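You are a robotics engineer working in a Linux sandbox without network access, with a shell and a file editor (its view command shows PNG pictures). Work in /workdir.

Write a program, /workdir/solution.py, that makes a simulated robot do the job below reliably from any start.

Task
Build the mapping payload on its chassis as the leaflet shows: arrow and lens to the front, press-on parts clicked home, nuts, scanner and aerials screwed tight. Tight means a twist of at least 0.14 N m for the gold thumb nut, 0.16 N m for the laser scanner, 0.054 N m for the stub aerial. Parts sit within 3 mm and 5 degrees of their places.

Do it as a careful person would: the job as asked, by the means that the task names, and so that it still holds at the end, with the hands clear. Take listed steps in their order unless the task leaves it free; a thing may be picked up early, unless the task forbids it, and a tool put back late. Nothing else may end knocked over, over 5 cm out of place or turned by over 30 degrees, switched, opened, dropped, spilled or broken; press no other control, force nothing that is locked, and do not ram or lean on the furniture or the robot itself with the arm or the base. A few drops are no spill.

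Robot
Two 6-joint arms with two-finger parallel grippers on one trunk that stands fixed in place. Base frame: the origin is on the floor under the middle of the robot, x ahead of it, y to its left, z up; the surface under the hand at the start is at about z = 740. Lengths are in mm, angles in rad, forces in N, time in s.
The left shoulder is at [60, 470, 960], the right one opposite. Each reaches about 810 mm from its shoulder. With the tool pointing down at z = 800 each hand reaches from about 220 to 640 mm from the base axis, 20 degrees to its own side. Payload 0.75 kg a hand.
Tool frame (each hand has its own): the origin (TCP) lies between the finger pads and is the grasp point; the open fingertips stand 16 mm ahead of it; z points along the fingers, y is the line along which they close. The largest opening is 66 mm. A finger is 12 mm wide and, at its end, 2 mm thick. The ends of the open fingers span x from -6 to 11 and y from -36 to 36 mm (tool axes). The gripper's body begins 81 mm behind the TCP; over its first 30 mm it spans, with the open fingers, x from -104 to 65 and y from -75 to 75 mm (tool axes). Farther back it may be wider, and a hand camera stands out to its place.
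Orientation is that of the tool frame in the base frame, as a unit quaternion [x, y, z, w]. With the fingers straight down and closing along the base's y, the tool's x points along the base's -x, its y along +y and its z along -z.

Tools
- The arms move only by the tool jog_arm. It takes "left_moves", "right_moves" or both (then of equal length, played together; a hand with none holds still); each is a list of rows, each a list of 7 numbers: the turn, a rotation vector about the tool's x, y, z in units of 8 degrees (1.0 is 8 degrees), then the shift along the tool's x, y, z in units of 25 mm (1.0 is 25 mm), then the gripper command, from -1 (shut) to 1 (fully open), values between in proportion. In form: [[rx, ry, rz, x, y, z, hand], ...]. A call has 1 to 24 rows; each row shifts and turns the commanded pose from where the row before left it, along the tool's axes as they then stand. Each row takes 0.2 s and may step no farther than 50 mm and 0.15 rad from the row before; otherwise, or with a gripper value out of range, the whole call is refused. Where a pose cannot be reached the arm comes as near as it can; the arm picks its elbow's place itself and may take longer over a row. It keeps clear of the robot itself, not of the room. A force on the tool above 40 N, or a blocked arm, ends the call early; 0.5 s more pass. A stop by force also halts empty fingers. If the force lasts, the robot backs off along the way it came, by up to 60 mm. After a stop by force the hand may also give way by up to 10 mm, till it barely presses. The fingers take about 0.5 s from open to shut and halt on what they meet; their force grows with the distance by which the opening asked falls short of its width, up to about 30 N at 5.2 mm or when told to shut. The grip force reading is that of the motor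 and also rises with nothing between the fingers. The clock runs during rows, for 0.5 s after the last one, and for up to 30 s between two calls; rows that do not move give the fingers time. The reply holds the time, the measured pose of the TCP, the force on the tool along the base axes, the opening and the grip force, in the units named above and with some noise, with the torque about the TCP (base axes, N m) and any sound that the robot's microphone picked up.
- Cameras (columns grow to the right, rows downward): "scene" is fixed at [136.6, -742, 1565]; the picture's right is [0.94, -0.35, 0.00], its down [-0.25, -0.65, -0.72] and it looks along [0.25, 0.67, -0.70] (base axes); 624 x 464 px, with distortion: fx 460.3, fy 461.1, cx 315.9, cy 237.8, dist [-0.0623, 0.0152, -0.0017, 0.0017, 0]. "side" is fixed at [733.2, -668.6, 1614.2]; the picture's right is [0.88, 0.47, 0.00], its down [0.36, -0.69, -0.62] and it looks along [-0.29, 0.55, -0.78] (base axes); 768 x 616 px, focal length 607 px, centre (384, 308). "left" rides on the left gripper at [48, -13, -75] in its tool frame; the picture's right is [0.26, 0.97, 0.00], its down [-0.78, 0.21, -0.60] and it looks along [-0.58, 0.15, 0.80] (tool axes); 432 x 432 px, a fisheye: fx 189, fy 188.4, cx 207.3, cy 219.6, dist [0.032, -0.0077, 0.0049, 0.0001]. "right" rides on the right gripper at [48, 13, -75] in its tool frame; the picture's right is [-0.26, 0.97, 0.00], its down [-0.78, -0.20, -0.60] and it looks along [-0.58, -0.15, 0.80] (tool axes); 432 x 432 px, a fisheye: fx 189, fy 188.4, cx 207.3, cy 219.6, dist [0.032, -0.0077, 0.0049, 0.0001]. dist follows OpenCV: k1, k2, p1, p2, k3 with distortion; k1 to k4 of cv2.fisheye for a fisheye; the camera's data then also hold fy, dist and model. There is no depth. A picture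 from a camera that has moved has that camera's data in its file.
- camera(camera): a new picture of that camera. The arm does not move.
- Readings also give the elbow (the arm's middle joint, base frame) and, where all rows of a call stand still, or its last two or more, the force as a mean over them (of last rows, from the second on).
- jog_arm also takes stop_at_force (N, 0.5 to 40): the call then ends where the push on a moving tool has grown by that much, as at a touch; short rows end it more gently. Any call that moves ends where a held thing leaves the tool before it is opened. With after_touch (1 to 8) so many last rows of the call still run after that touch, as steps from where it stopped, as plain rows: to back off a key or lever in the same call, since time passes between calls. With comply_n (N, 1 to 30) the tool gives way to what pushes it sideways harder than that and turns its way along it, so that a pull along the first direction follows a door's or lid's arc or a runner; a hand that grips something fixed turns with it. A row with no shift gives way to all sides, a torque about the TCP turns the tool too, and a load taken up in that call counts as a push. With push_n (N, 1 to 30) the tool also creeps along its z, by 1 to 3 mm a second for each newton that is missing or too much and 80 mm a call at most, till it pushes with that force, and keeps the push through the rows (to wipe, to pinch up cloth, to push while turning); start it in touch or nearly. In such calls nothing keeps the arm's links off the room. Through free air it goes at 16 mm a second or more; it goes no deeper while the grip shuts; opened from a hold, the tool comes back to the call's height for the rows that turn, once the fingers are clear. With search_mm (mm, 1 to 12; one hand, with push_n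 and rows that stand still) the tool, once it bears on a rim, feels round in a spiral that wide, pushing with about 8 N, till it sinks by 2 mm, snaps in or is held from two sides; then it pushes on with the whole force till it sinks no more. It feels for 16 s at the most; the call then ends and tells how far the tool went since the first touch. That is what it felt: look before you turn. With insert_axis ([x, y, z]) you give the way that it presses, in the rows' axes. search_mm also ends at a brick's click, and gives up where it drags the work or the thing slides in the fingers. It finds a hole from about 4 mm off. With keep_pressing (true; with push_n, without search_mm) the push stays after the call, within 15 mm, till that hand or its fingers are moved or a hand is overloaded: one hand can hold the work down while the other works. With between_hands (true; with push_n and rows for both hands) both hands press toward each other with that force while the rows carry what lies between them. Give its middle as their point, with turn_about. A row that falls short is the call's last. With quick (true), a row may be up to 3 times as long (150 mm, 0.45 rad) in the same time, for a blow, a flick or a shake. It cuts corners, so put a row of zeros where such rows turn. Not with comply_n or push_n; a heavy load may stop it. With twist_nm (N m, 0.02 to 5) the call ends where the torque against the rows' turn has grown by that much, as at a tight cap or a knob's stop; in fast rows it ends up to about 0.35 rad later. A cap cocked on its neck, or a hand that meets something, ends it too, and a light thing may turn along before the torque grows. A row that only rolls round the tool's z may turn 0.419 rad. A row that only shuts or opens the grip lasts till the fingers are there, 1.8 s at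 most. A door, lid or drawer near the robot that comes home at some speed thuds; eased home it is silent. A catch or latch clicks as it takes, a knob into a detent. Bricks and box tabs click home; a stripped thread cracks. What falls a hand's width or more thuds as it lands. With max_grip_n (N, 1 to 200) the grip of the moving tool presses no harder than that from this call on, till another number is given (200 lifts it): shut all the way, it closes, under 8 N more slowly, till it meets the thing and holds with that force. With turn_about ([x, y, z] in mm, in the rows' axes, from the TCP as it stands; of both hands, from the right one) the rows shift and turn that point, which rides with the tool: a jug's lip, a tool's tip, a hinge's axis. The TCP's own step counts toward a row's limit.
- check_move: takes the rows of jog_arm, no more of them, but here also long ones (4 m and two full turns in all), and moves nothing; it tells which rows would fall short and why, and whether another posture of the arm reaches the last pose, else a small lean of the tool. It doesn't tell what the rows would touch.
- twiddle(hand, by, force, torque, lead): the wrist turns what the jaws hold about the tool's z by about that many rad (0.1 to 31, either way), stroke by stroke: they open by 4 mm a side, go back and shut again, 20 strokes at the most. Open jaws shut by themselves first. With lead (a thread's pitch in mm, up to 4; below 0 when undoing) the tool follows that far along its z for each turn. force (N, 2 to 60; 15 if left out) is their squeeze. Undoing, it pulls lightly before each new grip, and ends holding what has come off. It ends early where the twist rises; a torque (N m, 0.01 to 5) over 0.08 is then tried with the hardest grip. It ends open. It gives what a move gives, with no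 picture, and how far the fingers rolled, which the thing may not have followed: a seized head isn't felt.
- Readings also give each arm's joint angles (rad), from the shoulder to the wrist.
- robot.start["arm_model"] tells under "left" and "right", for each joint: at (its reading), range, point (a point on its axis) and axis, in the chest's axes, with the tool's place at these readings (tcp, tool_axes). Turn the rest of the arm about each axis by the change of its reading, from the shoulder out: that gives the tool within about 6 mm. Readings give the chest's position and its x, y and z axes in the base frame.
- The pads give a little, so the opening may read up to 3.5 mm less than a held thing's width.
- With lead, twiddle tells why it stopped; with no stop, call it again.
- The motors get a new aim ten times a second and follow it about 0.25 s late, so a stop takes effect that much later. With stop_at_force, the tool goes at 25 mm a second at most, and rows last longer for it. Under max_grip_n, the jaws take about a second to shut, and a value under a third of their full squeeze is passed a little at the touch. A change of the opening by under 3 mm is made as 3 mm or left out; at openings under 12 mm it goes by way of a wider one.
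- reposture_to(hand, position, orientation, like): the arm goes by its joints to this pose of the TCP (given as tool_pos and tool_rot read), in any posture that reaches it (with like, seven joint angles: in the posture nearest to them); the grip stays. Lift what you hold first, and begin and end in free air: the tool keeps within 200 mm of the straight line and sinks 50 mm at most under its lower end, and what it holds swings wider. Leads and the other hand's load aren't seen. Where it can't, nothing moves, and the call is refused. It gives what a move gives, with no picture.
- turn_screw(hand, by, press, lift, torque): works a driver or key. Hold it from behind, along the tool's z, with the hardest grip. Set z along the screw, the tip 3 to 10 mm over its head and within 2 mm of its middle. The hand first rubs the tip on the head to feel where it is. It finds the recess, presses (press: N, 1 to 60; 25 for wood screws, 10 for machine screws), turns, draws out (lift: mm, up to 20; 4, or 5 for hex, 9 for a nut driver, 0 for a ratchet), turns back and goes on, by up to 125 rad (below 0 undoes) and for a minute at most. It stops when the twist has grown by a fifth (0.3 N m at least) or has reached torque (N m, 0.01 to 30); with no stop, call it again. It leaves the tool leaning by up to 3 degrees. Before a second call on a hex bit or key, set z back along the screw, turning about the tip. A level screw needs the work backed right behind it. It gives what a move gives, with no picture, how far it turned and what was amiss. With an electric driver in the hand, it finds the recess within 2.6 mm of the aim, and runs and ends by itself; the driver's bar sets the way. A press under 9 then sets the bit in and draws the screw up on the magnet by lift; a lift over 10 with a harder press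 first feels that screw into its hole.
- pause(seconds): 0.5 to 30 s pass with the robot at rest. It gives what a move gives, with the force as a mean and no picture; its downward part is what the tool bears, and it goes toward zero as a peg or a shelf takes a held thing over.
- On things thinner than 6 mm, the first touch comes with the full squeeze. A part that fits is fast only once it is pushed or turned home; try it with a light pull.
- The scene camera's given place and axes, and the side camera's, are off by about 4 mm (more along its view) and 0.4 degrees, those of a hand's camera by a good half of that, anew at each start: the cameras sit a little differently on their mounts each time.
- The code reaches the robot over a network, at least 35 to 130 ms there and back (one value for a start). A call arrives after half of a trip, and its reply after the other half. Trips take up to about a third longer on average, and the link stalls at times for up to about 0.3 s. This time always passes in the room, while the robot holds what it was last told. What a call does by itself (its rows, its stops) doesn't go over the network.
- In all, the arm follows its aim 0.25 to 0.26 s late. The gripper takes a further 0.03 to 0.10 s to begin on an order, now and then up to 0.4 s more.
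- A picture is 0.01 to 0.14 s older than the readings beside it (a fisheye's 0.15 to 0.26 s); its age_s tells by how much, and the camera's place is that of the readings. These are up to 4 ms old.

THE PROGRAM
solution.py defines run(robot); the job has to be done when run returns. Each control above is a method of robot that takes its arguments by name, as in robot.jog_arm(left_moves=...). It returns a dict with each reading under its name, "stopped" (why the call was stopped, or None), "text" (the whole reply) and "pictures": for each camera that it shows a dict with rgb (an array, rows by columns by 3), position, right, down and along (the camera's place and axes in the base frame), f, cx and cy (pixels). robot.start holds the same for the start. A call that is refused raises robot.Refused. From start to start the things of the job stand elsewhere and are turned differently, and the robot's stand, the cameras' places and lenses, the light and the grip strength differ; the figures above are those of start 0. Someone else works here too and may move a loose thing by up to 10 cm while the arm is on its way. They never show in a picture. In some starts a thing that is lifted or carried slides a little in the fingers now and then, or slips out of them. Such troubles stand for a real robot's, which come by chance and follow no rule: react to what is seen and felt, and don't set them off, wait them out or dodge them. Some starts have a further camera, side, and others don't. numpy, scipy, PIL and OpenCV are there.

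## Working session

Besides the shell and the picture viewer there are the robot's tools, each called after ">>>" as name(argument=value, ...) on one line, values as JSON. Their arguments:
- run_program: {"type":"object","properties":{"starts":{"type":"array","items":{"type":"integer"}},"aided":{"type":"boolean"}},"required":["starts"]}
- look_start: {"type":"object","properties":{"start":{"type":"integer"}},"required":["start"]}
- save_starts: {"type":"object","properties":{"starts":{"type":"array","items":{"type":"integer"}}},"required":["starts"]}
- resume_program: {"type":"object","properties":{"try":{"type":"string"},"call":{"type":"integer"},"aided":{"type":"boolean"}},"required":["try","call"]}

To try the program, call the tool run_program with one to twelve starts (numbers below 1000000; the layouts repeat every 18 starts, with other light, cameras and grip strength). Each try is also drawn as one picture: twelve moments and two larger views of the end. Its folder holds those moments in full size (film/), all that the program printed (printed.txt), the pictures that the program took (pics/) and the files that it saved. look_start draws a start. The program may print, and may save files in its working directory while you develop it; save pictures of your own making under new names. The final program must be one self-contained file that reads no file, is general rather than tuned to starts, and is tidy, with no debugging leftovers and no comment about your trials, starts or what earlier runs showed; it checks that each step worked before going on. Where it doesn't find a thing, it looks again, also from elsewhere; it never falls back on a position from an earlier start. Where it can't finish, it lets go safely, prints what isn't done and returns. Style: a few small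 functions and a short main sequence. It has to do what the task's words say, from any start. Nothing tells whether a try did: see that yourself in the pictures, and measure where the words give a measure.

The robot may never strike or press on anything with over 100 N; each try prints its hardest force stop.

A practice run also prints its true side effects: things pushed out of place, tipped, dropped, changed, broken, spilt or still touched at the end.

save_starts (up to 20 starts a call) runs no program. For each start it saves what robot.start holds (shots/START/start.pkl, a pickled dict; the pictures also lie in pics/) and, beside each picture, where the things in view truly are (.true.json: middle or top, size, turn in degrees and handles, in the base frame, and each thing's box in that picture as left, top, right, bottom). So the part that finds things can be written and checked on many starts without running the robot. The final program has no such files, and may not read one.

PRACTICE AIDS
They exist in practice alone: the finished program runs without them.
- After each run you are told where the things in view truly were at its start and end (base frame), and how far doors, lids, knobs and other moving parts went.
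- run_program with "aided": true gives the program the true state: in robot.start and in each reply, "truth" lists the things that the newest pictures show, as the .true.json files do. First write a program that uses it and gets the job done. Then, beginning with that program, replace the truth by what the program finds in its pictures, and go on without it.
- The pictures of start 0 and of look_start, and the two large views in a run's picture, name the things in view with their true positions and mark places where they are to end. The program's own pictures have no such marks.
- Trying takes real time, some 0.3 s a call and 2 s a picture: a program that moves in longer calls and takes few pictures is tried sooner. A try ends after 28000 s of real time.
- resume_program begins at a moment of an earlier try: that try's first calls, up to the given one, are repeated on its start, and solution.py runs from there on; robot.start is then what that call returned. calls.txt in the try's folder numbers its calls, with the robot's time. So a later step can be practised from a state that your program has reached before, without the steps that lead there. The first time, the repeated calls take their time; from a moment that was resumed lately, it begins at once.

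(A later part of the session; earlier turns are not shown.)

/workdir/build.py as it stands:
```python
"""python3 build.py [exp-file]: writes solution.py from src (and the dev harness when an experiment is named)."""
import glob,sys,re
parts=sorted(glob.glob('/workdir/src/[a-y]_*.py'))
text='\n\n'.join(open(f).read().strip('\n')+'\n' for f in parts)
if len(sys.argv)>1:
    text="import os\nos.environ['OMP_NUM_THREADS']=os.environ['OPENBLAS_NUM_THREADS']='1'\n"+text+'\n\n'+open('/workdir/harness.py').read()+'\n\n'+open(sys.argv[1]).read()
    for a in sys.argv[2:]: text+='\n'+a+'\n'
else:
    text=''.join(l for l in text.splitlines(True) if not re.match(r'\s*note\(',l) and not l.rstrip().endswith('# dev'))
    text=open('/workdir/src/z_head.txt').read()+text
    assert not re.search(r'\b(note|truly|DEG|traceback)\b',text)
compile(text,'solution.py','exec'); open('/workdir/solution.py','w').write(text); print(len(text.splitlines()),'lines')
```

```bash
cd /workdir && cat src/i_handle.py
```

```text
# ----------------------------------------------------------------------------
# Taking parts up, setting them down and pressing them home
# ----------------------------------------------------------------------------

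LOOSE_FITS = ("deck", "heat sink", "motion sensor", "bridge")
CLICKING = ("damper", "board", "fan", "camera", "drive", "marker")


def grasp(world, thing, hold, slack=14):
    """Shuts the fingers on a part."""
    hand, drawn_in = hold.hand, DRAWN_IN[thing.kind]
    grip = hold.grip._replace(pose=hold.grip.pose @ shift(z=-drawn_in))
    park(world, other(world, hand))
    thing.place = thing.place @ min(variants(thing.kind), key=lambda v: norm(difference(thing.pose @ v, hold.part)[3:]))
    hand.opening = min(grip.width + slack, 66)
    clear = carry(thing.pose, thing.shape.points)[:, 2].max() - carry(thing.pose @ grip.pose, TIP)[2]
    travel(world, hand, shift(z=clear + 22) @ thing.pose @ grip.pose)
    if look(world, hand, thing)[0] < 0.3:
        raise Setback(f"the {thing.kind} is not where it was")
    glide(hand, shift(z=12) @ thing.pose @ grip.pose)
    look(world, hand, thing)
    glide(hand, thing.pose @ grip.pose)
    if not settle(hand, thing.pose @ grip.pose, 1.3, 1.0):
        raise Setback(f"the fingers do not get round the {thing.kind}")
    look(world, hand, thing)
    note(world, "at", thing.kind, hand.side, "miss", carry(hand.pose, TIP) - carry(thing.pose @ grip.pose, TIP))
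    hand.grip(0)
    if not 0.55 * grip.width - 2 < hand.gap < grip.width + 8:
        raise Setback(f"the fingers missed the {thing.kind}")
    centred = inverse(hand.pose) @ thing.pose
    centred[1:3, 3] -= carry(centred @ grip.pose, TIP)[1], drawn_in
    world.reset(thing, hand.pose @ centred, spread(0.3, 0.3, 1, 1), hand)
    world.loosen(thing, max(drawn_in, 0.8), 4)
    hand.load = thing


def way_out(world, thing):
    """The shortest level shift that gets a part out from under the plate of the chassis."""
    points = carry(inverse(world.chassis.pose) @ thing.pose, thing.shape.skin)
    points = points[points[:, 2] < PLATE_Z - 3, :2]
    shifts = (far * np.array(way) for far in range(0, 90, 5) for way in ((1, 0), (-1, 0), (0, 1), (0, -1)))
    return next((step for step in shifts if not (np.abs(points + step) < (74, 128)).all(1).any()), np.zeros(2))


def draw_out(world, hand, thing):
    """Slides a held part out from under the plate; as it may swivel in the fingers, step by step."""
    pose = shift(z=3) @ hand.pose
    for _ in range(10):
        aside = way_out(world, thing)
        if not aside.any():
            return
        pose = shift(*13 * unit(aside)) @ pose
        glide(hand, pose, free=False)
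        look(world, hand, thing)
        note(world, "drawn", aside, truly(world, thing))
    raise Setback(f"the {thing.kind} is caught under the chassis")


def take(world, thing, hold):
    """Grips a part and lifts it."""
    hand = hold.hand
    grasp(world, thing, hold)
    draw_out(world, hand, thing)
    glide(hand, shift(z=30) @ hand.pose)
    quality = look(world, hand, thing)[0]
    note(world, "held", quality, difference(inverse(hold.grip.pose), thing.place) * DEG, "gap", hand.gap, "of", hold.grip.width)
    if quality < 0.18 or norm(carry(thing.place @ hold.grip.pose, TIP) - TIP) > 5.5:
        raise Setback(f"the {thing.kind} lies askew in the fingers")


def bent(hand, point, force):
    """How far the joints give when the tool pushes straight down on a point."""
    return jacobian(hand.side, hand.true_joints, point)[2] * -force / 1000 / STIFFNESS


def bear(hand, point, force, rest=3):
    """Pushes straight down on a point, from where the joints were last led."""
    aim = hand.aimed(hand.goal, hand.way) + bent(hand, point, force)
    hand.send([(hand.aim + aim) / 2] * (rest > 0) + [aim] * max(rest, 1))


def relax(hand):
    """Takes the push off, and leaves the tool where it is."""
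    hand.goal, hand.way = hand.joints.copy(), np.zeros(6)
    hand.send(np.linspace(hand.aim, hand.aimed(hand.goal, hand.way), 3)[1:])


def let_go(world, hand, slack=8):
    """Opens the fingers and lifts them off what they held."""
    relax(hand)
    if hand.load:
        world.reset(hand.load, hand.load.pose, spread(1.5, 1.5, 2, 3))
    hand.load = None
    hand.grip(hand.gap + 2 + slack)
    glide(hand, shift(z=30) @ hand.pose)


def set_down(world, thing, hold):
    """Puts the held part on the table."""
    hand = hold.hand
    travel(world, hand, shift(z=20) @ hold.part @ inverse(thing.place))
    look(world, hand, thing)
    glide(hand, shift(z=6) @ hold.part @ inverse(thing.place))
    glide(hand, shift(z=-1) @ hold.part @ inverse(thing.place), free=False)
    bear(hand, thing.centre, 1.5)
    note(world, "set down", difference(hold.part, thing.pose) * DEG)
    where = thing.pose[:2, 3] - hold.part[:2, 3]
    let_go(world, hand, 12)
    world.reset(thing, shift(*where) @ hold.part, spread(2.5, 0.2, 0.3, 8))
    quality = look(world, hand, thing)[0]
    note(world, "lies", quality, truly(world, thing))
    if quality < 0.4:
        raise Setback(f"the {thing.kind} did not stay as it was put")


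def put_aside(world, hand):
    """Puts the held part on an open spot of the table, by whatever grip it is held."""
    thing, arm = hand.load, world.hands.index(hand)
    grip = [Grip(inverse(thing.place), hand.gap, 0)]
    stations = sorted((Station(world, thing, pose, 12, grip) for pose in rests(world, thing)), key=lambda station: station.cost[arm, 0])
    station = min((station.check() for station in stations[:12]), key=lambda station: station.cost[arm, 0], default=None)
    if station and np.isfinite(station.cost[arm, 0]):
        return set_down(world, thing, station.hold(arm, 0))
    spot = min(free_spots(world, thing)[0], key=lambda spot: abs(norm(spot - SHOULDER[hand.side][:2]) - 380))
    pose = shift(*spot, TABLE_Z) @ turn("z", heading(spot - SHOULDER[hand.side][:2])) @ DOWN @ thing.place
    bottom = min(carry(pose, thing.shape.points)[:, 2].min(), TABLE_Z - TIP[2] - 1)
    return set_down(world, thing, Hold(hand, None, shift(z=TABLE_Z - bottom) @ pose))


def touch(world, thing, hold):
    """Sets the shut fingertips on a part."""
    hand, grip = hold.hand, hold.grip
    park(world, other(world, hand))
    travel(world, hand, shift(z=85) @ thing.pose @ grip.pose)
    hand.grip(0)
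    glide(hand, shift(z=20) @ thing.pose @ grip.pose)
    look(world, hand, thing)
    glide(hand, shift(z=3) @ thing.pose @ grip.pose)
    settle(hand, shift(z=3) @ thing.pose @ grip.pose, 1.2, 2.0)
    glide(hand, shift(z=-1) @ thing.pose @ grip.pose, rest=0, free=False)


def drag(world, thing, hold, way):
    """Draws a part over the table, with the shut fingertips on its top."""
    hand = hold.hand
    touch(world, thing, hold)
    start, push = thing.pose @ hold.grip.pose, bent(hand, thing.centre, 6)
    bear(hand, thing.centre, 6)
    hand.lead([hand.joints_for(shift(*share * way) @ start) for share in eased(20)], 1, push)
    relax(hand)
    glide(hand, shift(z=35) @ hand.pose)
    thing.place = shift(*way * bool(SYMMETRY.get(thing.kind, 360))) @ thing.place
    locate(world, thing)


def next_leg(world, thing, goal, direct=True):
    """The next leg of a part's way; if it lies badly for the fingers, it is first dragged to a better spot."""
    for drags in (3, 2, 1, 0):
        leg = plan(world, thing, goal, direct)
        if not np.isfinite(leg.cost) and thing.pose[2, 2] < 0.9:
            leg = righting(world, thing)
        worth = leg.cost - goal.cost.min() - 6 + thing.setbacks
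        cost, hold, way = dragging(world, thing) if drags and worth > 8 else (np.inf, None, None)
        note(world, "DRAG?", thing.kind, leg.cost, worth, cost, way) if hold else None
        if not cost < worth:
            return leg
        drag(world, thing, hold, way)


def bring(world, thing, goal):
    """Takes a part up by a grip that suits its seat, putting it down to grip it anew if need be."""
    for _ in range(5):
        leg = next_leg(world, thing, goal)
        if not np.isfinite(leg.cost):
            break
        note(world, "PLAN", thing.kind, leg.cost, leg.take.hand.side, leg.last, (leg.take.part @ leg.take.grip.pose)[:3, 2], (leg.put.part @ leg.put.grip.pose)[:3, 2], leg.put.part[:3, 3], leg.put.part[2, 2])
        take(world, thing, leg.take)
        if leg.last:
            return leg.put
        set_down(world, thing, leg.put)
    raise Setback(f"there is no way to grip the {thing.kind}")


class Fitting:
    """A held part on its way into its seat on a base. Offsets count outward from the arm, across, and up."""

    def __init__(self, world, thing, base, seat, rim):
        self.world, self.thing, self.base, self.seat, self.hand = world, thing, base, seat, thing.holder
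        self.rim, self.top = rim, rim - 0.8
        self.axes = turn("z", heading((base.pose @ seat)[:3, 3] - SHOULDER[self.hand.side]))[:3, :3]

    def tool(self, *offset):
        return shift(*self.axes @ offset) @ self.base.pose @ self.seat @ inverse(self.thing.place)

    @property
    def offset(self):
        return (self.thing.pose - self.base.pose @ self.seat)[:3, 3] @ self.axes

    @property
    def snapped(self):
        return self.world.clicks > 0

    def look(self):
        """Looks at the part and at what it goes on; tells how well the part is seen."""
        qualities = look(self.world, self.hand, *dict.fromkeys([self.world.chassis, self.base, self.thing]))
        note(self.world, "look", *qualities, self.offset, truly(self.world, self.thing))
        return qualities[-1]

    def lean_on(self, force, *offset, rest=1):
        """Leads the part to an offset while it bears down."""
        goal = self.hand.joints_for(self.tool(*offset))
        self.hand.way = np.where(np.abs(goal - self.hand.goal) > 3e-4, np.sign(goal - self.hand.goal), self.hand.way)
        self.hand.way[1], self.hand.goal = 1, goal
        bear(self.hand, self.thing.pose[:3, 3], force, rest)

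    def land(self, *spot):
        """Sets the part on the rim, anew if it comes down wide of the spot; returns the offset it was aimed at."""
        aim = np.array(spot)
        for left in (2, 1, 0):
            glide(self.hand, self.tool(aim[0] - 0.5, aim[1], self.rim + 3))
            aim[1] -= np.clip(self.offset[1] - spot[1], -1, 1) / 2
            glide(self.hand, self.tool(*aim, self.rim - 2), rest=0, free=False)
            self.lean_on(3, *aim, min(self.offset[2], self.rim - 1))
            miss = self.offset[:2] - spot
            note(self.world, "land", miss, self.offset[2] - self.rim)
            if not left or self.snapped or (miss[0] > -1.5 and (abs(miss[1]) < 1.5 or self.offset[2] < self.rim - 1.5)):
                return aim
            aim -= 0.6 * miss.clip(-3, 3)

    def sweep(self, lane, reach):
        """Sets the part on the rim short of the opening and slides it outward; tells whether it went in."""
        rim, (first, lane) = self.rim, self.land(-reach - 0.5, lane)
        track = [self.offset]  # dev
        for ahead in first + np.arange(1, 2 * reach + 4.5):
            self.top = max(self.top, self.offset[2])
            blocked = self.offset[0] < ahead - 4.5 and self.offset[2] < rim - 0.5
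            if self.snapped or blocked or self.offset[2] < min(self.top - 2.2, rim) or self.offset[0] > reach:
                break
            self.lean_on(3, ahead, lane, self.offset[2], rest=0)
            track.append(self.offset)  # dev
        note(self.world, "sweep", lane, " ".join("(%.1f %.1f %.1f)" % tuple(t) for t in track), self.snapped, blocked)
        return self.snapped or blocked or self.offset[2] < min(self.top - 2.2, rim)

    def sink(self):
        """Follows the part down as far as it goes under a light push; tells whether it is seen to be in."""
        hand = self.hand
        while self.offset[2] > 2.5 and norm(self.offset[:2]) < 6 and not self.snapped:
            height = self.offset[2]
            glide(hand, self.tool(*self.offset[:2], max(height - 8, 1)), rest=0, free=False)
            bear(hand, self.thing.pose[:3, 3], 3)
            note(self.world, "sink", self.offset, hand.force)
            if self.offset[2] > height - 1:
                break
        hand.goal = hand.joints.copy()
        self.look()
        return self.snapped or (norm(self.offset[:2]) < 4.5 and self.offset[2] < min(self.rim + 0.5, 10))

    def jiggle(self):
        """Moves a loose-fitting part about under a light push till all its pins are in; tells whether they are."""
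        for spot in [self.offset[:2], (0, 0), (1.5, 0), (0, 1.5), (-1.5, 0), (0, -1.5), (3, 0), (0, 3), (-3, 0), (0, -3), (0, 0)]:
            self.lean_on(5, *spot, max(self.offset[2] - 1.5, 0))
            note(self.world, "jiggle", self.offset, self.hand.force)
            if self.offset[2] < 1.5:
                break
        return self.offset[2] < 2.2

    def enter(self):
        """Comes near in stages, looking at the part and its base, and feels for the opening lane by lane."""
        travel(self.world, self.hand, self.tool(-6, 0, self.rim + 25))
        self.look()
        lanes = np.array([(0, 3), (1.8, 3), (-1.8, 3), (0.6, 4.5), (-0.6, 4.5), (3.4, 4), (-3.4, 4)])
        for lane, reach in lanes * (0.7 if self.thing.kind == "marker" else 1):
            glide(self.hand, self.tool(-reach - 3, lane, self.rim + 9))
            self.look()
            if self.sweep(lane, reach) and self.sink() and (self.thing.kind not in LOOSE_FITS or self.jiggle()):
                return
            glide(self.hand, self.tool(*self.offset[:2], self.rim + 12), rest=0, free=False)
            if self.thing.kind in THREADS and self.offset[2] < self.rim - 1 and self.sink():
                return
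        raise Setback(f"the {self.thing.kind} does not go in")


def force_home(world, hand, point, most, clicks, give=9.0):
    """Pushes down on a point harder and harder, till the count of clicks is reached or the tool slides off."""
    start = hand.pose
    for force in range(6, most + 1, 3):
        if world.clicks >= clicks or hand.stopped or norm(hand.force) > 33 or norm((hand.pose - start)[:3, 3]) > give:
            break
        bear(hand, point, force)
        note(world, "push", force, difference(start, hand.pose)[:3], hand.force, world.clicks, (hand.stopped or "")[:60])


def push_on(world, thing, most, clicks):
    """Presses on the middle of a part with the shut fingertips, if they can get at it."""
    station = poking(world, thing, thing.pose[:3, 3])
    if np.isfinite(station.cost.min()):
        hold = station.hold(*lowest(station.cost))
        touch(world, thing, hold)
        force_home(world, hold.hand, carry(hold.hand.pose, TIP), most, clicks)
        relax(hold.hand)
        glide(hold.hand, shift(z=25) @ hold.hand.pose)
```

```bash
cd /workdir && python3 build.py && python3 -m pyflakes solution.py 2>&1 | head; grep -n "#" solution.py | grep -v "^[0-9]*:# " | head -20; grep -nE "open\(|pickle|import " solution.py
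```

```text
2414 lines
python3.13: No module named pyflakes
1048:MIRRORING = ("nut",)  # A flat metal top shows the lamps instead of its colour in some views.
1316:DRAWN_IN = collections.defaultdict(float, damper=2.0)  # How far the closing fingers draw a soft part in.
8:import collections
9:import contextlib
10:import functools
11:import itertools
13:import cv2
14:import numpy as np
15:from scipy.spatial import ConvexHull, cKDTree
16:from scipy.spatial.transform import Rotation
```

>>> run_program(starts=[204,207,208,210,211,212,213,214,215,216,217,219])

```text
start 204: the program ran to its end; ended at 2415 s after 1607 calls; force stops 0; side effects: none; picture: runs/045_start204/film.png
truly, at the start (base frame, mm): sensor deck middle [616.0, 322.0, 771.0], turned 89.0 degrees; red heat sink middle [342.0, 262.0, 749.0], turned 42.0 degrees; orange motion sensor middle [434.0, 271.0, 750.0], turned 25.0 degrees; blue bridge middle [615.0, -339.0, 767.0], turned 81.0 degrees; blue damper middle [307.0, 113.0, 748.0], turned 92.0 degrees; blue damper middle [428.0, 405.0, 748.0], turned 98.0 degrees; blue damper middle [565.0, 83.0, 748.0], turned 10.0 degrees; blue damper middle [609.0, 41.0, 748.0], turned -172.0 degrees; computer board middle [308.0, -38.0, 748.0], turned 18.0 degrees; small fan middle [228.0, 120.0, 746.0], turned -96.0 degrees; white camera middle [513.0, -322.0, 751.0], turned -97.0 degrees; gold thumb nut middle [421.0, -224.0, 746.0], turned 168.0 degrees; gold thumb nut middle [324.0, -261.0, 746.0], turned -121.0 degrees; laser scanner middle [317.0, -329.0, 766.0], turned -58.0 degrees; red data drive middle [238.0, -431.0, 746.0], turned -52.0 degrees; stub aerial middle [472.0, -301.0, 787.0], turned -90.0 degrees
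truly, at the end (base frame, mm): sensor deck middle [455.0, 0.0, 814.0], turned -90.0 degrees; red heat sink middle [455.0, -1.0, 805.0], turned 90.0 degrees; orange motion sensor middle [455.0, 78.0, 796.0], turned -90.0 degrees; blue bridge middle [455.0, 0.0, 813.0], turned 90.0 degrees; blue damper middle [436.0, 96.0, 777.0], turned 65.0 degrees; blue damper middle [436.0, -96.0, 777.0], turned 117.0 degrees; blue damper middle [474.0, 96.0, 777.0], turned 83.0 degrees; blue damper middle [474.0, -96.0, 777.0], turned -88.0 degrees; computer board middle [455.0, -1.0, 795.0], turned 90.0 degrees; small fan middle [455.0, -1.0, 816.0], turned 0.0 degrees; white camera middle [447.0, -78.0, 801.0], turned -89.0 degrees; gold thumb nut middle [455.0, -56.0, 839.0], turned -160.0 degrees; gold thumb nut middle [455.0, 56.0, 839.0], turned -38.0 degrees; laser scanner middle [455.0, 0.0, 858.0], turned -103.0 degrees; red data drive middle [401.0, 0.0, 788.0], turned 90.0 degrees; stub aerial middle [513.0, 62.0, 810.0], turned -115.0 degrees
Setback: the deck slipped out of the fingers.
Setback: the nut slipped out of the fingers.
The payload is built.

start 207: the program ran to its end; ended at 2862 s after 1887 calls; force stops 0; side effects: none; picture: runs/045_start207/film.png
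truly, at the start (base frame, mm): sensor deck middle [600.0, 335.0, 783.0], turned -90.0 degrees; red heat sink middle [429.0, 576.0, 749.0], turned -131.0 degrees; orange motion sensor middle [301.0, 84.0, 750.0], turned -80.0 degrees; blue bridge middle [319.0, -365.0, 767.0], turned 96.0 degrees; blue damper middle [720.0, 309.0, 748.0], turned 157.0 degrees; blue damper middle [688.0, 249.0, 748.0], turned -25.0 degrees; blue damper middle [364.0, 393.0, 748.0], turned 21.0 degrees; blue damper middle [646.0, 136.0, 748.0], turned -92.0 degrees; computer board middle [497.0, 260.0, 748.0], turned 143.0 degrees; small fan middle [450.0, 342.0, 746.0], turned -70.0 degrees; white camera middle [386.0, -58.0, 751.0], turned 80.0 degrees; gold thumb nut middle [497.0, -176.0, 746.0], turned -72.0 degrees; gold thumb nut middle [358.0, -157.0, 746.0], turned 63.0 degrees; laser scanner middle [457.0, -357.0, 766.0], turned -62.0 degrees; red data drive middle [687.0, -179.0, 746.0], turned -94.0 degrees; stub aerial middle [522.0, -251.0, 787.0], turned -90.0 degrees
truly, at the end (base frame, mm): sensor deck middle [505.0, 50.0, 814.0], turned -90.0 degrees; red heat sink middle [505.0, 50.0, 805.0], turned -90.0 degrees; orange motion sensor middle [505.0, 129.0, 796.0], turned -90.0 degrees; blue bridge middle [505.0, 50.0, 813.0], turned 90.0 degrees; blue damper middle [524.0, -46.0, 777.0], turned -88.0 degrees; blue damper middle [486.0, 146.0, 777.0], turned 74.0 degrees; blue damper middle [486.0, -46.0, 777.0], turned -106.0 degrees; blue damper middle [524.0, 146.0, 777.0], turned 87.0 degrees; computer board middle [505.0, 50.0, 795.0], turned -90.0 degrees; small fan middle [505.0, 50.0, 816.0], turned 90.0 degrees; white camera middle [497.0, -28.0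, 801.0], turned -90.0 degrees; gold thumb nut middle [505.0, -6.0, 839.0], turned -37.0 degrees; gold thumb nut middle [505.0, 106.0, 839.0], turned 108.0 degrees; laser scanner middle [505.0, 50.0, 858.0], turned -108.0 degrees; red data drive middle [451.0, 50.0, 788.0], turned 90.0 degrees; stub aerial middle [563.0, 112.0, 810.0], turned -54.0 degrees
Setback: the fingers do not get round the board.
The payload is built.

start 208: the program ran to its end; ended at 3266 s after 2232 calls; force stops 0; side effects: none; picture: runs/045_start208/film.png
truly, at the start (base frame, mm): sensor deck middle [645.0, 381.0, 782.0], turned 93.0 degrees; red heat sink middle [344.0, 228.0, 749.0], turned 108.0 degrees; orange motion sensor middle [491.0, 402.0, 750.0], turned -146.0 degrees; blue bridge middle [683.0, -156.0, 767.0], turned -59.0 degrees; blue damper middle [551.0, 333.0, 748.0], turned 153.0 degrees; blue damper middle [551.0, 471.0, 748.0], turned 80.0 degrees; blue damper middle [333.0, 453.0, 748.0], turned 86.0 degrees; blue damper middle [470.0, 172.0, 748.0], turned 168.0 degrees; computer board middle [407.0, -51.0, 748.0], turned 79.0 degrees; small fan middle [666.0, 98.0, 746.0], turned 88.0 degrees; white camera middle [431.0, -265.0, 751.0], turned -32.0 degrees; gold thumb nut middle [507.0, -311.0, 746.0], turned -62.0 degrees; gold thumb nut middle [399.0, -316.0, 746.0], turned -65.0 degrees; laser scanner middle [387.0, -442.0, 766.0], turned -121.0 degrees; red data drive middle [456.0, -197.0, 746.0], turned 62.0 degrees; stub aerial middle [572.0, -301.0, 787.0], turned -90.0 degrees
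truly, at the end (base frame, mm): sensor deck middle [555.0, 0.0, 814.0], turned -90.0 degrees; red heat sink middle [555.0, 0.0, 805.0], turned -90.0 degrees; orange motion sensor middle [555.0, 79.0, 796.0], turned -90.0 degrees; blue bridge middle [555.0, -1.0, 813.0], turned -90.0 degrees; blue damper middle [536.0, 96.0, 777.0], turned -179.0 degrees; blue damper middle [574.0, -96.0, 777.0], turned -103.0 degrees; blue damper middle [536.0, -96.0, 777.0], turned -29.0 degrees; blue damper middle [574.0, 96.0, 777.0], turned -175.0 degrees; computer board middle [555.0, 0.0, 795.0], turned 90.0 degrees; small fan middle [555.0, 0.0, 816.0], turned 90.0 degrees; white camera middle [547.0, -78.0, 801.0], turned -90.0 degrees; gold thumb nut middle [555.0, -56.0, 839.0], turned 12.0 degrees; gold thumb nut middle [555.0, 56.0, 839.0], turned 154.0 degrees; laser scanner middle [555.0, -1.0, 858.0], turned -118.0 degrees; red data drive middle [501.0, 0.0, 788.0], turned 89.0 degrees; stub aerial middle [613.0, 62.0, 810.0], turned 163.0 degrees
Setback: the deck slipped out of the fingers.
Setback: the marker does not click.
Setback: the aerial does not go in.
The payload is built.

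start 210: the program ran to its end; ended at 2768 s after 1759 calls; force stops 0; side effects: none; picture: runs/045_start210/film.png
truly, at the start (base frame, mm): sensor deck middle [626.0, 202.0, 783.0], turned 64.0 degrees; red heat sink middle [279.0, 225.0, 749.0], turned 36.0 degrees; orange motion sensor middle [485.0, 280.0, 750.0], turned 94.0 degrees; blue bridge middle [624.0, -293.0, 767.0], turned 17.0 degrees; blue damper middle [377.0, 120.0, 748.0], turned 7.0 degrees; blue damper middle [396.0, 29.0, 748.0], turned 29.0 degrees; blue damper middle [445.0, 424.0, 748.0], turned -117.0 degrees; blue damper middle [422.0, 207.0, 748.0], turned -93.0 degrees; computer board middle [385.0, -100.0, 748.0], turned 3.0 degrees; small fan middle [318.0, 452.0, 746.0], turned -38.0 degrees; white camera middle [620.0, -20.0, 751.0], turned -116.0 degrees; gold thumb nut middle [429.0, -223.0, 746.0], turned -94.0 degrees; gold thumb nut middle [398.0, -362.0, 746.0], turned -122.0 degrees; laser scanner middle [502.0, -434.0, 766.0], turned -72.0 degrees; red data drive middle [293.0, -157.0, 746.0], turned -11.0 degrees; stub aerial middle [522.0, -301.0, 787.0], turned -90.0 degrees
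truly, at the end (base frame, mm): sensor deck middle [505.0, 0.0, 814.0], turned -90.0 degrees; red heat sink middle [505.0, 0.0, 805.0], turned 90.0 degrees; orange motion sensor middle [505.0, 79.0, 796.0], turned -90.0 degrees; blue bridge middle [505.0, 0.0, 813.0], turned 90.0 degrees; blue damper middle [486.0, 96.0, 777.0], turned 74.0 degrees; blue damper middle [524.0, 96.0, 777.0], turned 101.0 degrees; blue damper middle [486.0, -96.0, 777.0], turned -16.0 degrees; blue damper middle [524.0, -96.0, 777.0], turned 89.0 degrees; computer board middle [505.0, 0.0, 795.0], turned 90.0 degrees; small fan middle [505.0, 0.0, 816.0], turned 1.0 degrees; white camera middle [497.0, -78.0, 801.0], turned -90.0 degrees; gold thumb nut middle [505.0, -56.0, 839.0], turned 16.0 degrees; gold thumb nut middle [505.0, 56.0, 839.0], turned 123.0 degrees; laser scanner middle [505.0, 0.0, 858.0], turned -57.0 degrees; red data drive middle [451.0, 0.0, 788.0], turned -91.0 degrees; stub aerial middle [563.0, 62.0, 810.0], turned -176.0 degrees
Setback: the drive lies askew in the fingers.
The payload is built.

start 211: the program ran to its end; ended at 2394 s after 1623 calls; force stops 0; side effects: none; picture: runs/045_start211/film.png
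truly, at the start (base frame, mm): sensor deck middle [550.0, 235.0, 783.0], turned -90.0 degrees; red heat sink middle [338.0, -56.0, 749.0], turned 63.0 degrees; orange motion sensor middle [445.0, 420.0, 750.0], turned -5.0 degrees; blue bridge middle [567.0, -165.0, 767.0], turned -82.0 degrees; blue damper middle [324.0, 86.0, 748.0], turned -132.0 degrees; blue damper middle [366.0, 208.0, 748.0], turned 82.0 degrees; blue damper middle [399.0, 131.0, 748.0], turned -154.0 degrees; blue damper middle [405.0, 242.0, 748.0], turned 54.0 degrees; computer board middle [375.0, 358.0, 748.0], turned 178.0 degrees; small fan middle [268.0, 323.0, 746.0], turned -15.0 degrees; white camera middle [354.0, -249.0, 751.0], turned -6.0 degrees; gold thumb nut middle [445.0, -278.0, 746.0], turned -61.0 degrees; gold thumb nut middle [318.0, -296.0, 746.0], turned -119.0 degrees; laser scanner middle [283.0, -470.0, 766.0], turned 91.0 degrees; red data drive middle [469.0, -587.0, 746.0], turned -63.0 degrees; stub aerial middle [472.0, -351.0, 787.0], turned -90.0 degrees
truly, at the end (base frame, mm): sensor deck middle [455.0, -50.0, 814.0], turned -90.0 degrees; red heat sink middle [455.0, -51.0, 805.0], turned 90.0 degrees; orange motion sensor middle [455.0, 28.0, 796.0], turned -90.0 degrees; blue bridge middle [455.0, -50.0, 813.0], turned -90.0 degrees; blue damper middle [436.0, 46.0, 777.0], turned 161.0 degrees; blue damper middle [474.0, -146.0, 777.0], turned -121.0 degrees; blue damper middle [474.0, 46.0, 777.0], turned 59.0 degrees; blue damper middle [436.0, -146.0, 777.0], turned 141.0 degrees; computer board middle [455.0, -50.0, 795.0], turned -90.0 degrees; small fan middle [455.0, -51.0, 816.0], turned 90.0 degrees; white camera middle [447.0,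 -128.0, 801.0], turned -89.0 degrees; gold thumb nut middle [455.0, 6.0, 839.0], turned -11.0 degrees; gold thumb nut middle [455.0, -106.0, 839.0], turned -50.0 degrees; laser scanner middle [455.0, -50.0, 858.0], turned -104.0 degrees; red data drive middle [401.0, -50.0, 788.0], turned 91.0 degrees; stub aerial middle [513.0, 12.0, 810.0], turned -134.0 degrees
Setback: the damper is not on its seat.
Setback: the marker does not click.
The payload is built.

start 212: the program ran to its end; ended at 608 s after 408 calls; force stops 0; side effects: none; picture: runs/045_start212/film.png
truly, at the start (base frame, mm): sensor deck middle [673.0, 316.0, 780.0], turned -32.0 degrees; red heat sink middle [316.0, 362.0, 749.0], turned -98.0 degrees; orange motion sensor middle [526.0, 203.0, 750.0], turned 75.0 degrees; blue bridge middle [623.0, -327.0, 767.0], turned 66.0 degrees; blue damper middle [561.0, 162.0, 748.0], turned -164.0 degrees; blue damper middle [655.0, 94.0, 748.0], turned 123.0 degrees; blue damper middle [509.0, 277.0, 748.0], turned -53.0 degrees; blue damper middle [389.0, 51.0, 748.0], turned 58.0 degrees; computer board middle [312.0, 239.0, 748.0], turned -165.0 degrees; small fan middle [324.0, 54.0, 746.0], turned -18.0 degrees; white camera middle [349.0, -14.0, 751.0], turned -127.0 degrees; gold thumb nut middle [369.0, -181.0, 746.0], turned -78.0 degrees; gold thumb nut middle [464.0, -406.0, 746.0], turned -92.0 degrees; laser scanner middle [396.0, -419.0, 766.0], turned -101.0 degrees; red data drive middle [395.0, -288.0, 746.0], turned 102.0 degrees; stub aerial middle [522.0, -301.0, 787.0], turned -90.0 degrees
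truly, at the end (base frame, mm): sensor deck middle [673.0, 316.0, 780.0], turned -32.0 degrees; red heat sink middle [316.0, 362.0, 749.0], turned -98.0 degrees; orange motion sensor middle [526.0, 203.0, 750.0], turned 75.0 degrees; blue bridge middle [623.0, -327.0, 767.0], turned 66.0 degrees; blue damper middle [524.0, 96.0, 777.0], turned 121.0 degrees; blue damper middle [645.0, 7.0, 748.0], turned -15.0 degrees; blue damper middle [524.0, -96.0, 777.0], turned 158.0 degrees; blue damper middle [486.0, 96.0, 777.0], turned 77.0 degrees; computer board middle [312.0, 239.0, 748.0], turned -165.0 degrees; small fan middle [324.0, 54.0, 746.0], turned -18.0 degrees; white camera middle [349.0, -14.0, 751.0], turned -127.0 degrees; gold thumb nut middle [369.0, -181.0, 746.0], turned -78.0 degrees; gold thumb nut middle [464.0, -406.0, 746.0], turned -92.0 degrees; laser scanner middle [396.0, -419.0, 766.0], turned -101.0 degrees; red data drive middle [395.0, -288.0, 746.0], turned 102.0 degrees; stub aerial middle [522.0, -301.0, 787.0], turned -90.0 degrees
Setback: there is no way to grip the damper.
Setback: there is no way to grip the damper.
Setback: there is no way to grip the damper.
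Setback: there is no way to grip the damper.
Setback: there is no way to grip the damper.
Setback: there is no way to grip the damper.
Setback: there is no way to grip the damper.
Setback: there is no way to grip the damper.
Setback: there is no way to grip the damper.
Setback: there is no way to grip the damper.
Setback: there is no way to grip the damper.
Setback: there is no way to grip the damper.
Setback: there is no way to grip the damper.
Setback: there is no way to grip the damper.
Setback: there is no way to grip the damper.
Setback: there is no way to grip the damper.
Setback: there is no way to grip the damper.
Setback: there is no way to grip the damper.
Not built in: damper, deck, board, heat sink, fan, camera, motion sensor, bridge, nut, nut, scanner, drive, marker, marker, aerial, aerial.

start 213: the program ran to its end; ended at 1233 s after 840 calls; force stops 0; side effects: none; picture: runs/045_start213/film.png
truly, at the start (base frame, mm): sensor deck middle [602.0, 95.0, 771.0], turned 80.0 degrees; red heat sink middle [569.0, 364.0, 749.0], turned -95.0 degrees; orange motion sensor middle [388.0, 282.0, 750.0], turned 8.0 degrees; blue bridge middle [457.0, -257.0, 767.0], turned -116.0 degrees; blue damper middle [397.0, 199.0, 748.0], turned 132.0 degrees; blue damper middle [327.0, 19.0, 748.0], turned 173.0 degrees; blue damper middle [608.0, 255.0, 748.0], turned 147.0 degrees; blue damper middle [471.0, 404.0, 748.0], turned 108.0 degrees; computer board middle [272.0, 420.0, 748.0], turned 168.0 degrees; small fan middle [216.0, 297.0, 746.0], turned -149.0 degrees; white camera middle [495.0, -467.0, 751.0], turned -89.0 degrees; gold thumb nut middle [273.0, -314.0, 746.0], turned -17.0 degrees; gold thumb nut middle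 [399.0, -363.0, 746.0], turned -92.0 degrees; laser scanner middle [298.0, -415.0, 766.0], turned -124.0 degrees; red data drive middle [356.0, -246.0, 746.0], turned 57.0 degrees; stub aerial middle [472.0, -351.0, 787.0], turned -90.0 degrees
truly, at the end (base frame, mm): sensor deck middle [455.0, -49.0, 814.0], turned -90.0 degrees; red heat sink middle [455.0, -49.0, 805.0], turned -90.0 degrees; orange motion sensor middle [455.0, 30.0, 796.0], turned -90.0 degrees; blue bridge middle [395.0, -265.0, 766.0], turned -107.0 degrees; blue damper middle [474.0, 46.0, 777.0], turned 100.0 degrees; blue damper middle [436.0, 46.0, 777.0], turned 96.0 degrees; blue damper middle [474.0, -146.0, 777.0], turned 113.0 degrees; blue damper middle [436.0, -146.0, 777.0], turned 155.0 degrees; computer board middle [455.0, -49.0, 795.0], turned -90.0 degrees; small fan middle [455.0, -49.0, 816.0], turned -90.0 degrees; white camera middle [447.0, -128.0, 801.0], turned -89.0 degrees; gold thumb nut middle [273.0, -314.0, 746.0], turned -17.0 degrees; gold thumb nut middle [399.0, -363.0, 746.0], turned -92.0 degrees; laser scanner middle [298.0, -415.0, 766.0], turned -124.0 degrees; red data drive middle [356.0, -246.0, 746.0], turned 57.0 degrees; stub aerial middle [472.0, -351.0, 787.0], turned -90.0 degrees
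Setback: the damper lies askew in the fingers.
Setback: the bridge is not where it was.
Setback: the bridge is not where it was.
Setback: the bridge is not where it was.
Setback: the fingers missed the bridge.
Setback: the fingers missed the bridge.
Setback: the bridge is not where it was.
Setback: the bridge is not where it was.
Setback: the bridge is not where it was.
Setback: the fingers missed the bridge.
Setback: the bridge is not where it was.
Setback: the bridge is not where it was.
Setback: the fingers missed the bridge.
Not built in: bridge, nut, nut, scanner, drive, marker, marker, aerial, aerial.

start 214: the program ran to its end; ended at 3264 s after 2231 calls; force stops 0; side effects: none; picture: runs/045_start214/film.png
truly, at the start (base frame, mm): sensor deck middle [731.0, 248.0, 777.0], turned -10.0 degrees; red heat sink middle [412.0, 366.0, 749.0], turned 50.0 degrees; orange motion sensor middle [522.0, 331.0, 750.0], turned 124.0 degrees; blue bridge middle [683.0, -146.0, 767.0], turned -48.0 degrees; blue damper middle [439.0, 225.0, 748.0], turned 5.0 degrees; blue damper middle [463.0, 71.0, 748.0], turned -76.0 degrees; blue damper middle [588.0, 131.0, 748.0], turned -137.0 degrees; blue damper middle [615.0, 410.0, 748.0], turned 115.0 degrees; computer board middle [383.0, 80.0, 748.0], turned 167.0 degrees; small fan middle [522.0, 421.0, 746.0], turned -117.0 degrees; white camera middle [725.0, -330.0, 751.0], turned -89.0 degrees; gold thumb nut middle [533.0, -318.0, 746.0], turned -80.0 degrees; gold thumb nut middle [534.0, -395.0, 746.0], turned -112.0 degrees; laser scanner middle [402.0, -397.0, 766.0], turned 28.0 degrees; red data drive middle [642.0, -264.0, 746.0], turned -130.0 degrees; stub aerial middle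 [572.0, -351.0, 787.0], turned -90.0 degrees
truly, at the end (base frame, mm): sensor deck middle [555.0, -50.0, 814.0], turned -90.0 degrees; red heat sink middle [554.0, -50.0, 805.0], turned 90.0 degrees; orange motion sensor middle [554.0, 29.0, 796.0], turned -90.0 degrees; blue bridge middle [555.0, -50.0, 813.0], turned -90.0 degrees; blue damper middle [574.0, -146.0, 777.0], turned -62.0 degrees; blue damper middle [536.0, 46.0, 777.0], turned -179.0 degrees; blue damper middle [574.0, 46.0, 777.0], turned 139.0 degrees; blue damper middle [536.0, -146.0, 777.0], turned -134.0 degrees; computer board middle [555.0, -50.0, 795.0], turned 90.0 degrees; small fan middle [554.0, -50.0, 816.0], turned -90.0 degrees; white camera middle [547.0, -128.0, 801.0], turned -90.0 degrees; gold thumb nut middle [555.0, -106.0, 839.0], turned -6.0 degrees; gold thumb nut middle [555.0, 6.0, 839.0], turned -63.0 degrees; laser scanner middle [555.0, -50.0, 858.0], turned 13.0 degrees; red data drive middle [501.0, -50.0, 788.0], turned 90.0 degrees; stub aerial middle [613.0, 12.0, 810.0], turned -171.0 degrees
The payload is built.

start 215: the program ran to its end; ended at 3076 s after 2045 calls; force stops 0; side effects: none; picture: runs/045_start215/film.png
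truly, at the start (base frame, mm): sensor deck middle [659.0, 197.0, 783.0], turned 93.0 degrees; red heat sink middle [455.0, 186.0, 749.0], turned 11.0 degrees; orange motion sensor middle [552.0, 118.0, 750.0], turned 12.0 degrees; blue bridge middle [632.0, -198.0, 767.0], turned -175.0 degrees; blue damper middle [550.0, 316.0, 748.0], turned -168.0 degrees; blue damper middle [349.0, 130.0, 748.0], turned -61.0 degrees; blue damper middle [387.0, 256.0, 748.0], turned 95.0 degrees; blue damper middle [424.0, 47.0, 748.0], turned 16.0 degrees; computer board middle [550.0, 189.0, 748.0], turned -61.0 degrees; small fan middle [519.0, 368.0, 746.0], turned 110.0 degrees; white camera middle [432.0, -508.0, 751.0], turned -140.0 degrees; gold thumb nut middle [395.0, -285.0, 746.0], turned -109.0 degrees; gold thumb nut middle [503.0, -292.0, 746.0], turned 99.0 degrees; laser scanner middle [413.0, -378.0, 766.0], turned -93.0 degrees; red data drive middle [669.0, -417.0, 746.0], turned -164.0 degrees; stub aerial middle [572.0, -351.0, 787.0], turned -90.0 degrees
truly, at the end (base frame, mm): sensor deck middle [555.0, -50.0, 814.0], turned -90.0 degrees; red heat sink middle [555.0, -50.0, 805.0], turned 90.0 degrees; orange motion sensor middle [555.0, 29.0, 796.0], turned -90.0 degrees; blue bridge middle [555.0, -50.0, 813.0], turned -90.0 degrees; blue damper middle [536.0, -146.0, 777.0], turned 179.0 degrees; blue damper middle [536.0, 46.0, 777.0], turned -175.0 degrees; blue damper middle [574.0, 46.0, 777.0], turned 130.0 degrees; computer board middle [555.0, -50.0, 795.0], turned -90.0 degrees; small fan middle [555.0, -50.0, 816.0], turned -90.0 degrees; white camera middle [547.0, -128.0, 801.0], turned -90.0 degrees; gold thumb nut middle [555.0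, 6.0, 839.0], turned -35.0 degrees; gold thumb nut middle [555.0, -106.0, 839.0], turned -168.0 degrees; laser scanner middle [555.0, -50.0, 858.0], turned -108.0 degrees; red data drive middle [501.0, -50.0, 788.0], turned 91.0 degrees; stub aerial middle [613.0, 12.0, 810.0], turned -178.0 degrees; marker ball middle [499.0, 62.0, 811.0], turned -4.0 degrees
Setback: the damper is not where it was.
The payload is built.

start 216: the program ran to its end; ended at 2750 s after 1793 calls; force stops 0; side effects: none; picture: runs/045_start216/film.png
truly, at the start (base frame, mm): sensor deck middle [596.0, 382.0, 779.0], turned 176.0 degrees; red heat sink middle [700.0, 282.0, 749.0], turned 84.0 degrees; orange motion sensor middle [409.0, 74.0, 750.0], turned 35.0 degrees; blue bridge middle [611.0, -342.0, 767.0], turned 112.0 degrees; blue damper middle [461.0, 256.0, 748.0], turned 61.0 degrees; blue damper middle [345.0, 76.0, 748.0], turned -128.0 degrees; blue damper middle [366.0, -8.0, 748.0], turned 154.0 degrees; blue damper middle [425.0, -153.0, 748.0], turned 68.0 degrees; computer board middle [295.0, 274.0, 748.0], turned -167.0 degrees; small fan middle [565.0, 511.0, 746.0], turned 76.0 degrees; white camera middle [646.0, -215.0, 751.0], turned -41.0 degrees; gold thumb nut middle [474.0, -240.0, 746.0], turned -82.0 degrees; gold thumb nut middle [393.0, -316.0, 746.0], turned -82.0 degrees; laser scanner middle [493.0, -461.0, 766.0], turned -62.0 degrees; red data drive middle [265.0, -179.0, 746.0], turned 53.0 degrees; stub aerial middle [522.0, -301.0, 787.0], turned -90.0 degrees
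truly, at the end (base frame, mm): sensor deck middle [505.0, 0.0, 814.0], turned -90.0 degrees; red heat sink middle [505.0, 0.0, 805.0], turned 90.0 degrees; orange motion sensor middle [505.0, 79.0, 796.0], turned -90.0 degrees; blue bridge middle [505.0, 0.0, 813.0], turned -90.0 degrees; blue damper middle [524.0, 96.0, 777.0], turned 85.0 degrees; blue damper middle [486.0, -96.0, 777.0], turned 152.0 degrees; blue damper middle [486.0, 96.0, 777.0], turned 109.0 degrees; blue damper middle [524.0, -96.0, 777.0], turned -108.0 degrees; computer board middle [505.0, 0.0, 795.0], turned -90.0 degrees; small fan middle [505.0, 0.0, 816.0], turned -90.0 degrees; white camera middle [497.0, -78.0, 801.0], turned -90.0 degrees; gold thumb nut middle [505.0, -56.0, 839.0], turned 6.0 degrees; gold thumb nut middle [505.0, 56.0, 839.0], turned 140.0 degrees; laser scanner middle [505.0, 0.0, 858.0], turned -46.0 degrees; red data drive middle [451.0, 0.0, 788.0], turned 90.0 degrees; stub aerial middle [563.0, 62.0, 810.0], turned -163.0 degrees
Setback: the damper lies askew in the fingers.
The payload is built.

start 217: the program ran to its end; ended at 2946 s after 1899 calls; force stops 0; side effects: none; picture: runs/045_start217/film.png
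truly, at the start (base frame, mm): sensor deck middle [564.0, 70.0, 779.0], turned -6.0 degrees; red heat sink middle [469.0, 446.0, 749.0], turned 113.0 degrees; orange motion sensor middle [430.0, 233.0, 750.0], turned 6.0 degrees; blue bridge middle [377.0, -148.0, 767.0], turned 67.0 degrees; blue damper middle [384.0, -50.0, 748.0], turned -142.0 degrees; blue damper middle [436.0, 357.0, 748.0], turned -174.0 degrees; blue damper middle [349.0, 279.0, 748.0], turned -82.0 degrees; blue damper middle [364.0, 103.0, 748.0], turned 94.0 degrees; computer board middle [685.0, 318.0, 748.0], turned 123.0 degrees; small fan middle [524.0, 155.0, 746.0], turned -169.0 degrees; white camera middle [673.0, -276.0, 751.0], turned 106.0 degrees; gold thumb nut middle [557.0, -258.0, 746.0], turned -92.0 degrees; gold thumb nut middle [338.0, -292.0, 746.0], turned -78.0 degrees; laser scanner middle [489.0, -527.0, 766.0], turned -106.0 degrees; red data drive middle [350.0, -382.0, 746.0], turned 132.0 degrees; stub aerial middle [522.0, -351.0, 787.0], turned -90.0 degrees
truly, at the end (base frame, mm): sensor deck middle [505.0, -50.0, 814.0], turned -90.0 degrees; red heat sink middle [505.0, -50.0, 805.0], turned 90.0 degrees; orange motion sensor middle [505.0, 28.0, 796.0], turned -90.0 degrees; blue bridge middle [505.0, -50.0, 813.0], turned -90.0 degrees; blue damper middle [486.0, 46.0, 777.0], turned -150.0 degrees; blue damper middle [486.0, -146.0, 777.0], turned 90.0 degrees; blue damper middle [524.0, -146.0, 777.0], turned 18.0 degrees; blue damper middle [524.0, 46.0, 777.0], turned 91.0 degrees; computer board middle [505.0, -50.0, 795.0], turned 90.0 degrees; small fan middle [505.0, -50.0, 816.0], turned 180.0 degrees; white camera middle [497.0,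 -128.0, 801.0], turned -90.0 degrees; gold thumb nut middle [505.0, -106.0, 839.0], turned 47.0 degrees; gold thumb nut middle [505.0, 6.0, 839.0], turned -2.0 degrees; laser scanner middle [505.0, -50.0, 858.0], turned -93.0 degrees; red data drive middle [451.0, -50.0, 788.0], turned 91.0 degrees; stub aerial middle [563.0, 12.0, 810.0], turned 176.0 degrees
The payload is built.

start 219: the program ran to its end; ended at 3128 s after 1967 calls; force stops 0; side effects: none; picture: runs/045_start219/film.png
truly, at the start (base frame, mm): sensor deck middle [699.0, 217.0, 780.0], turned -103.0 degrees; red heat sink middle [425.0, 143.0, 749.0], turned 92.0 degrees; orange motion sensor middle [593.0, 242.0, 750.0], turned -127.0 degrees; blue bridge middle [638.0, -205.0, 767.0], turned 111.0 degrees; blue damper middle [388.0, 247.0, 748.0], turned 62.0 degrees; blue damper middle [373.0, 75.0, 748.0], turned -79.0 degrees; blue damper middle [349.0, 8.0, 748.0], turned 141.0 degrees; blue damper middle [449.0, -40.0, 748.0], turned 56.0 degrees; computer board middle [494.0, 253.0, 748.0], turned -99.0 degrees; small fan middle [440.0, 472.0, 746.0], turned 31.0 degrees; white camera middle [411.0, -291.0, 751.0], turned 78.0 degrees; gold thumb nut middle [483.0, -237.0, 746.0], turned -118.0 degrees; gold thumb nut middle [461.0, -389.0, 746.0], turned -91.0 degrees; laser scanner middle [558.0, -437.0, 766.0], turned -92.0 degrees; red data drive middle [394.0, -182.0, 746.0], turned 173.0 degrees; stub aerial middle [572.0, -301.0, 787.0], turned -90.0 degrees
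truly, at the end (base frame, mm): sensor deck middle [555.0, 0.0, 814.0], turned -90.0 degrees; red heat sink middle [555.0, 0.0, 805.0], turned 90.0 degrees; orange motion sensor middle [555.0, 79.0, 796.0], turned -90.0 degrees; blue bridge middle [555.0, 0.0, 813.0], turned 90.0 degrees; blue damper middle [536.0, -96.0, 777.0], turned -169.0 degrees; blue damper middle [536.0, 96.0, 777.0], turned 165.0 degrees; blue damper middle [574.0, -96.0, 777.0], turned -119.0 degrees; blue damper middle [574.0, 96.0, 777.0], turned 138.0 degrees; computer board middle [555.0, 0.0, 795.0], turned -90.0 degrees; small fan middle [555.0, 0.0, 816.0], turned -90.0 degrees; white camera middle [547.0, -78.0, 801.0], turned -90.0 degrees; gold thumb nut middle [555.0, -56.0, 839.0], turned -169.0 degrees; gold thumb nut middle [555.0, 56.0, 839.0], turned 29.0 degrees; laser scanner middle [555.0, 0.0, 858.0], turned -78.0 degrees; red data drive middle [501.0, 0.0, 788.0], turned 90.0 degrees; stub aerial middle [613.0, 62.0, 810.0], turned -158.0 degrees
The payload is built.
```

```bash
cd /workdir && cp solution.py sol_045.py; grep -n "SYMMETRY =" -A3 src/*.py; grep -n -i "drive" src/b_parts.py src/g_plan.py src/f_find.py
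```

```text
src/b_parts.py:106:SYMMETRY = {"damper": 0, "nut": 0, "scanner": 0, "marker": 0, "aerial": 0, "fan": 90, "board": 180, "heat sink": 180, "bridge": 180,
src/b_parts.py-107-            "rack": 180, "cradle": 180}
src/b_parts.py-108-
src/b_parts.py-109-# Parts that come lying on their side: their pose over a spot of the table.
src/b_parts.py:94:    "drive": Shape(box(11, 33.6, (0, 43.7), RED), mark(oblong((21.3, 36.7), 27.5), 5.5, WHITE).at(turn("y", -90))),
src/b_parts.py:113:    "drive": shift(-22, 0, 6) @ turn("y", 90),
src/g_plan.py:38:    "drive": [g for x, z in ((-1.5, 28), (-1.5, 35), (1.5, 32)) for g in grips((x, 0, z), 34, ALONG_Y, inset=4, most=135, cost=0.3 * (x > 0))]
src/f_find.py:10:         ["board", "heat sink", "fan", "drive", "motion sensor", "camera"] + ["aerial"] * 2 + ["damper"] * 4 + ["nut"] * 2 + ["marker"] * 2]
```

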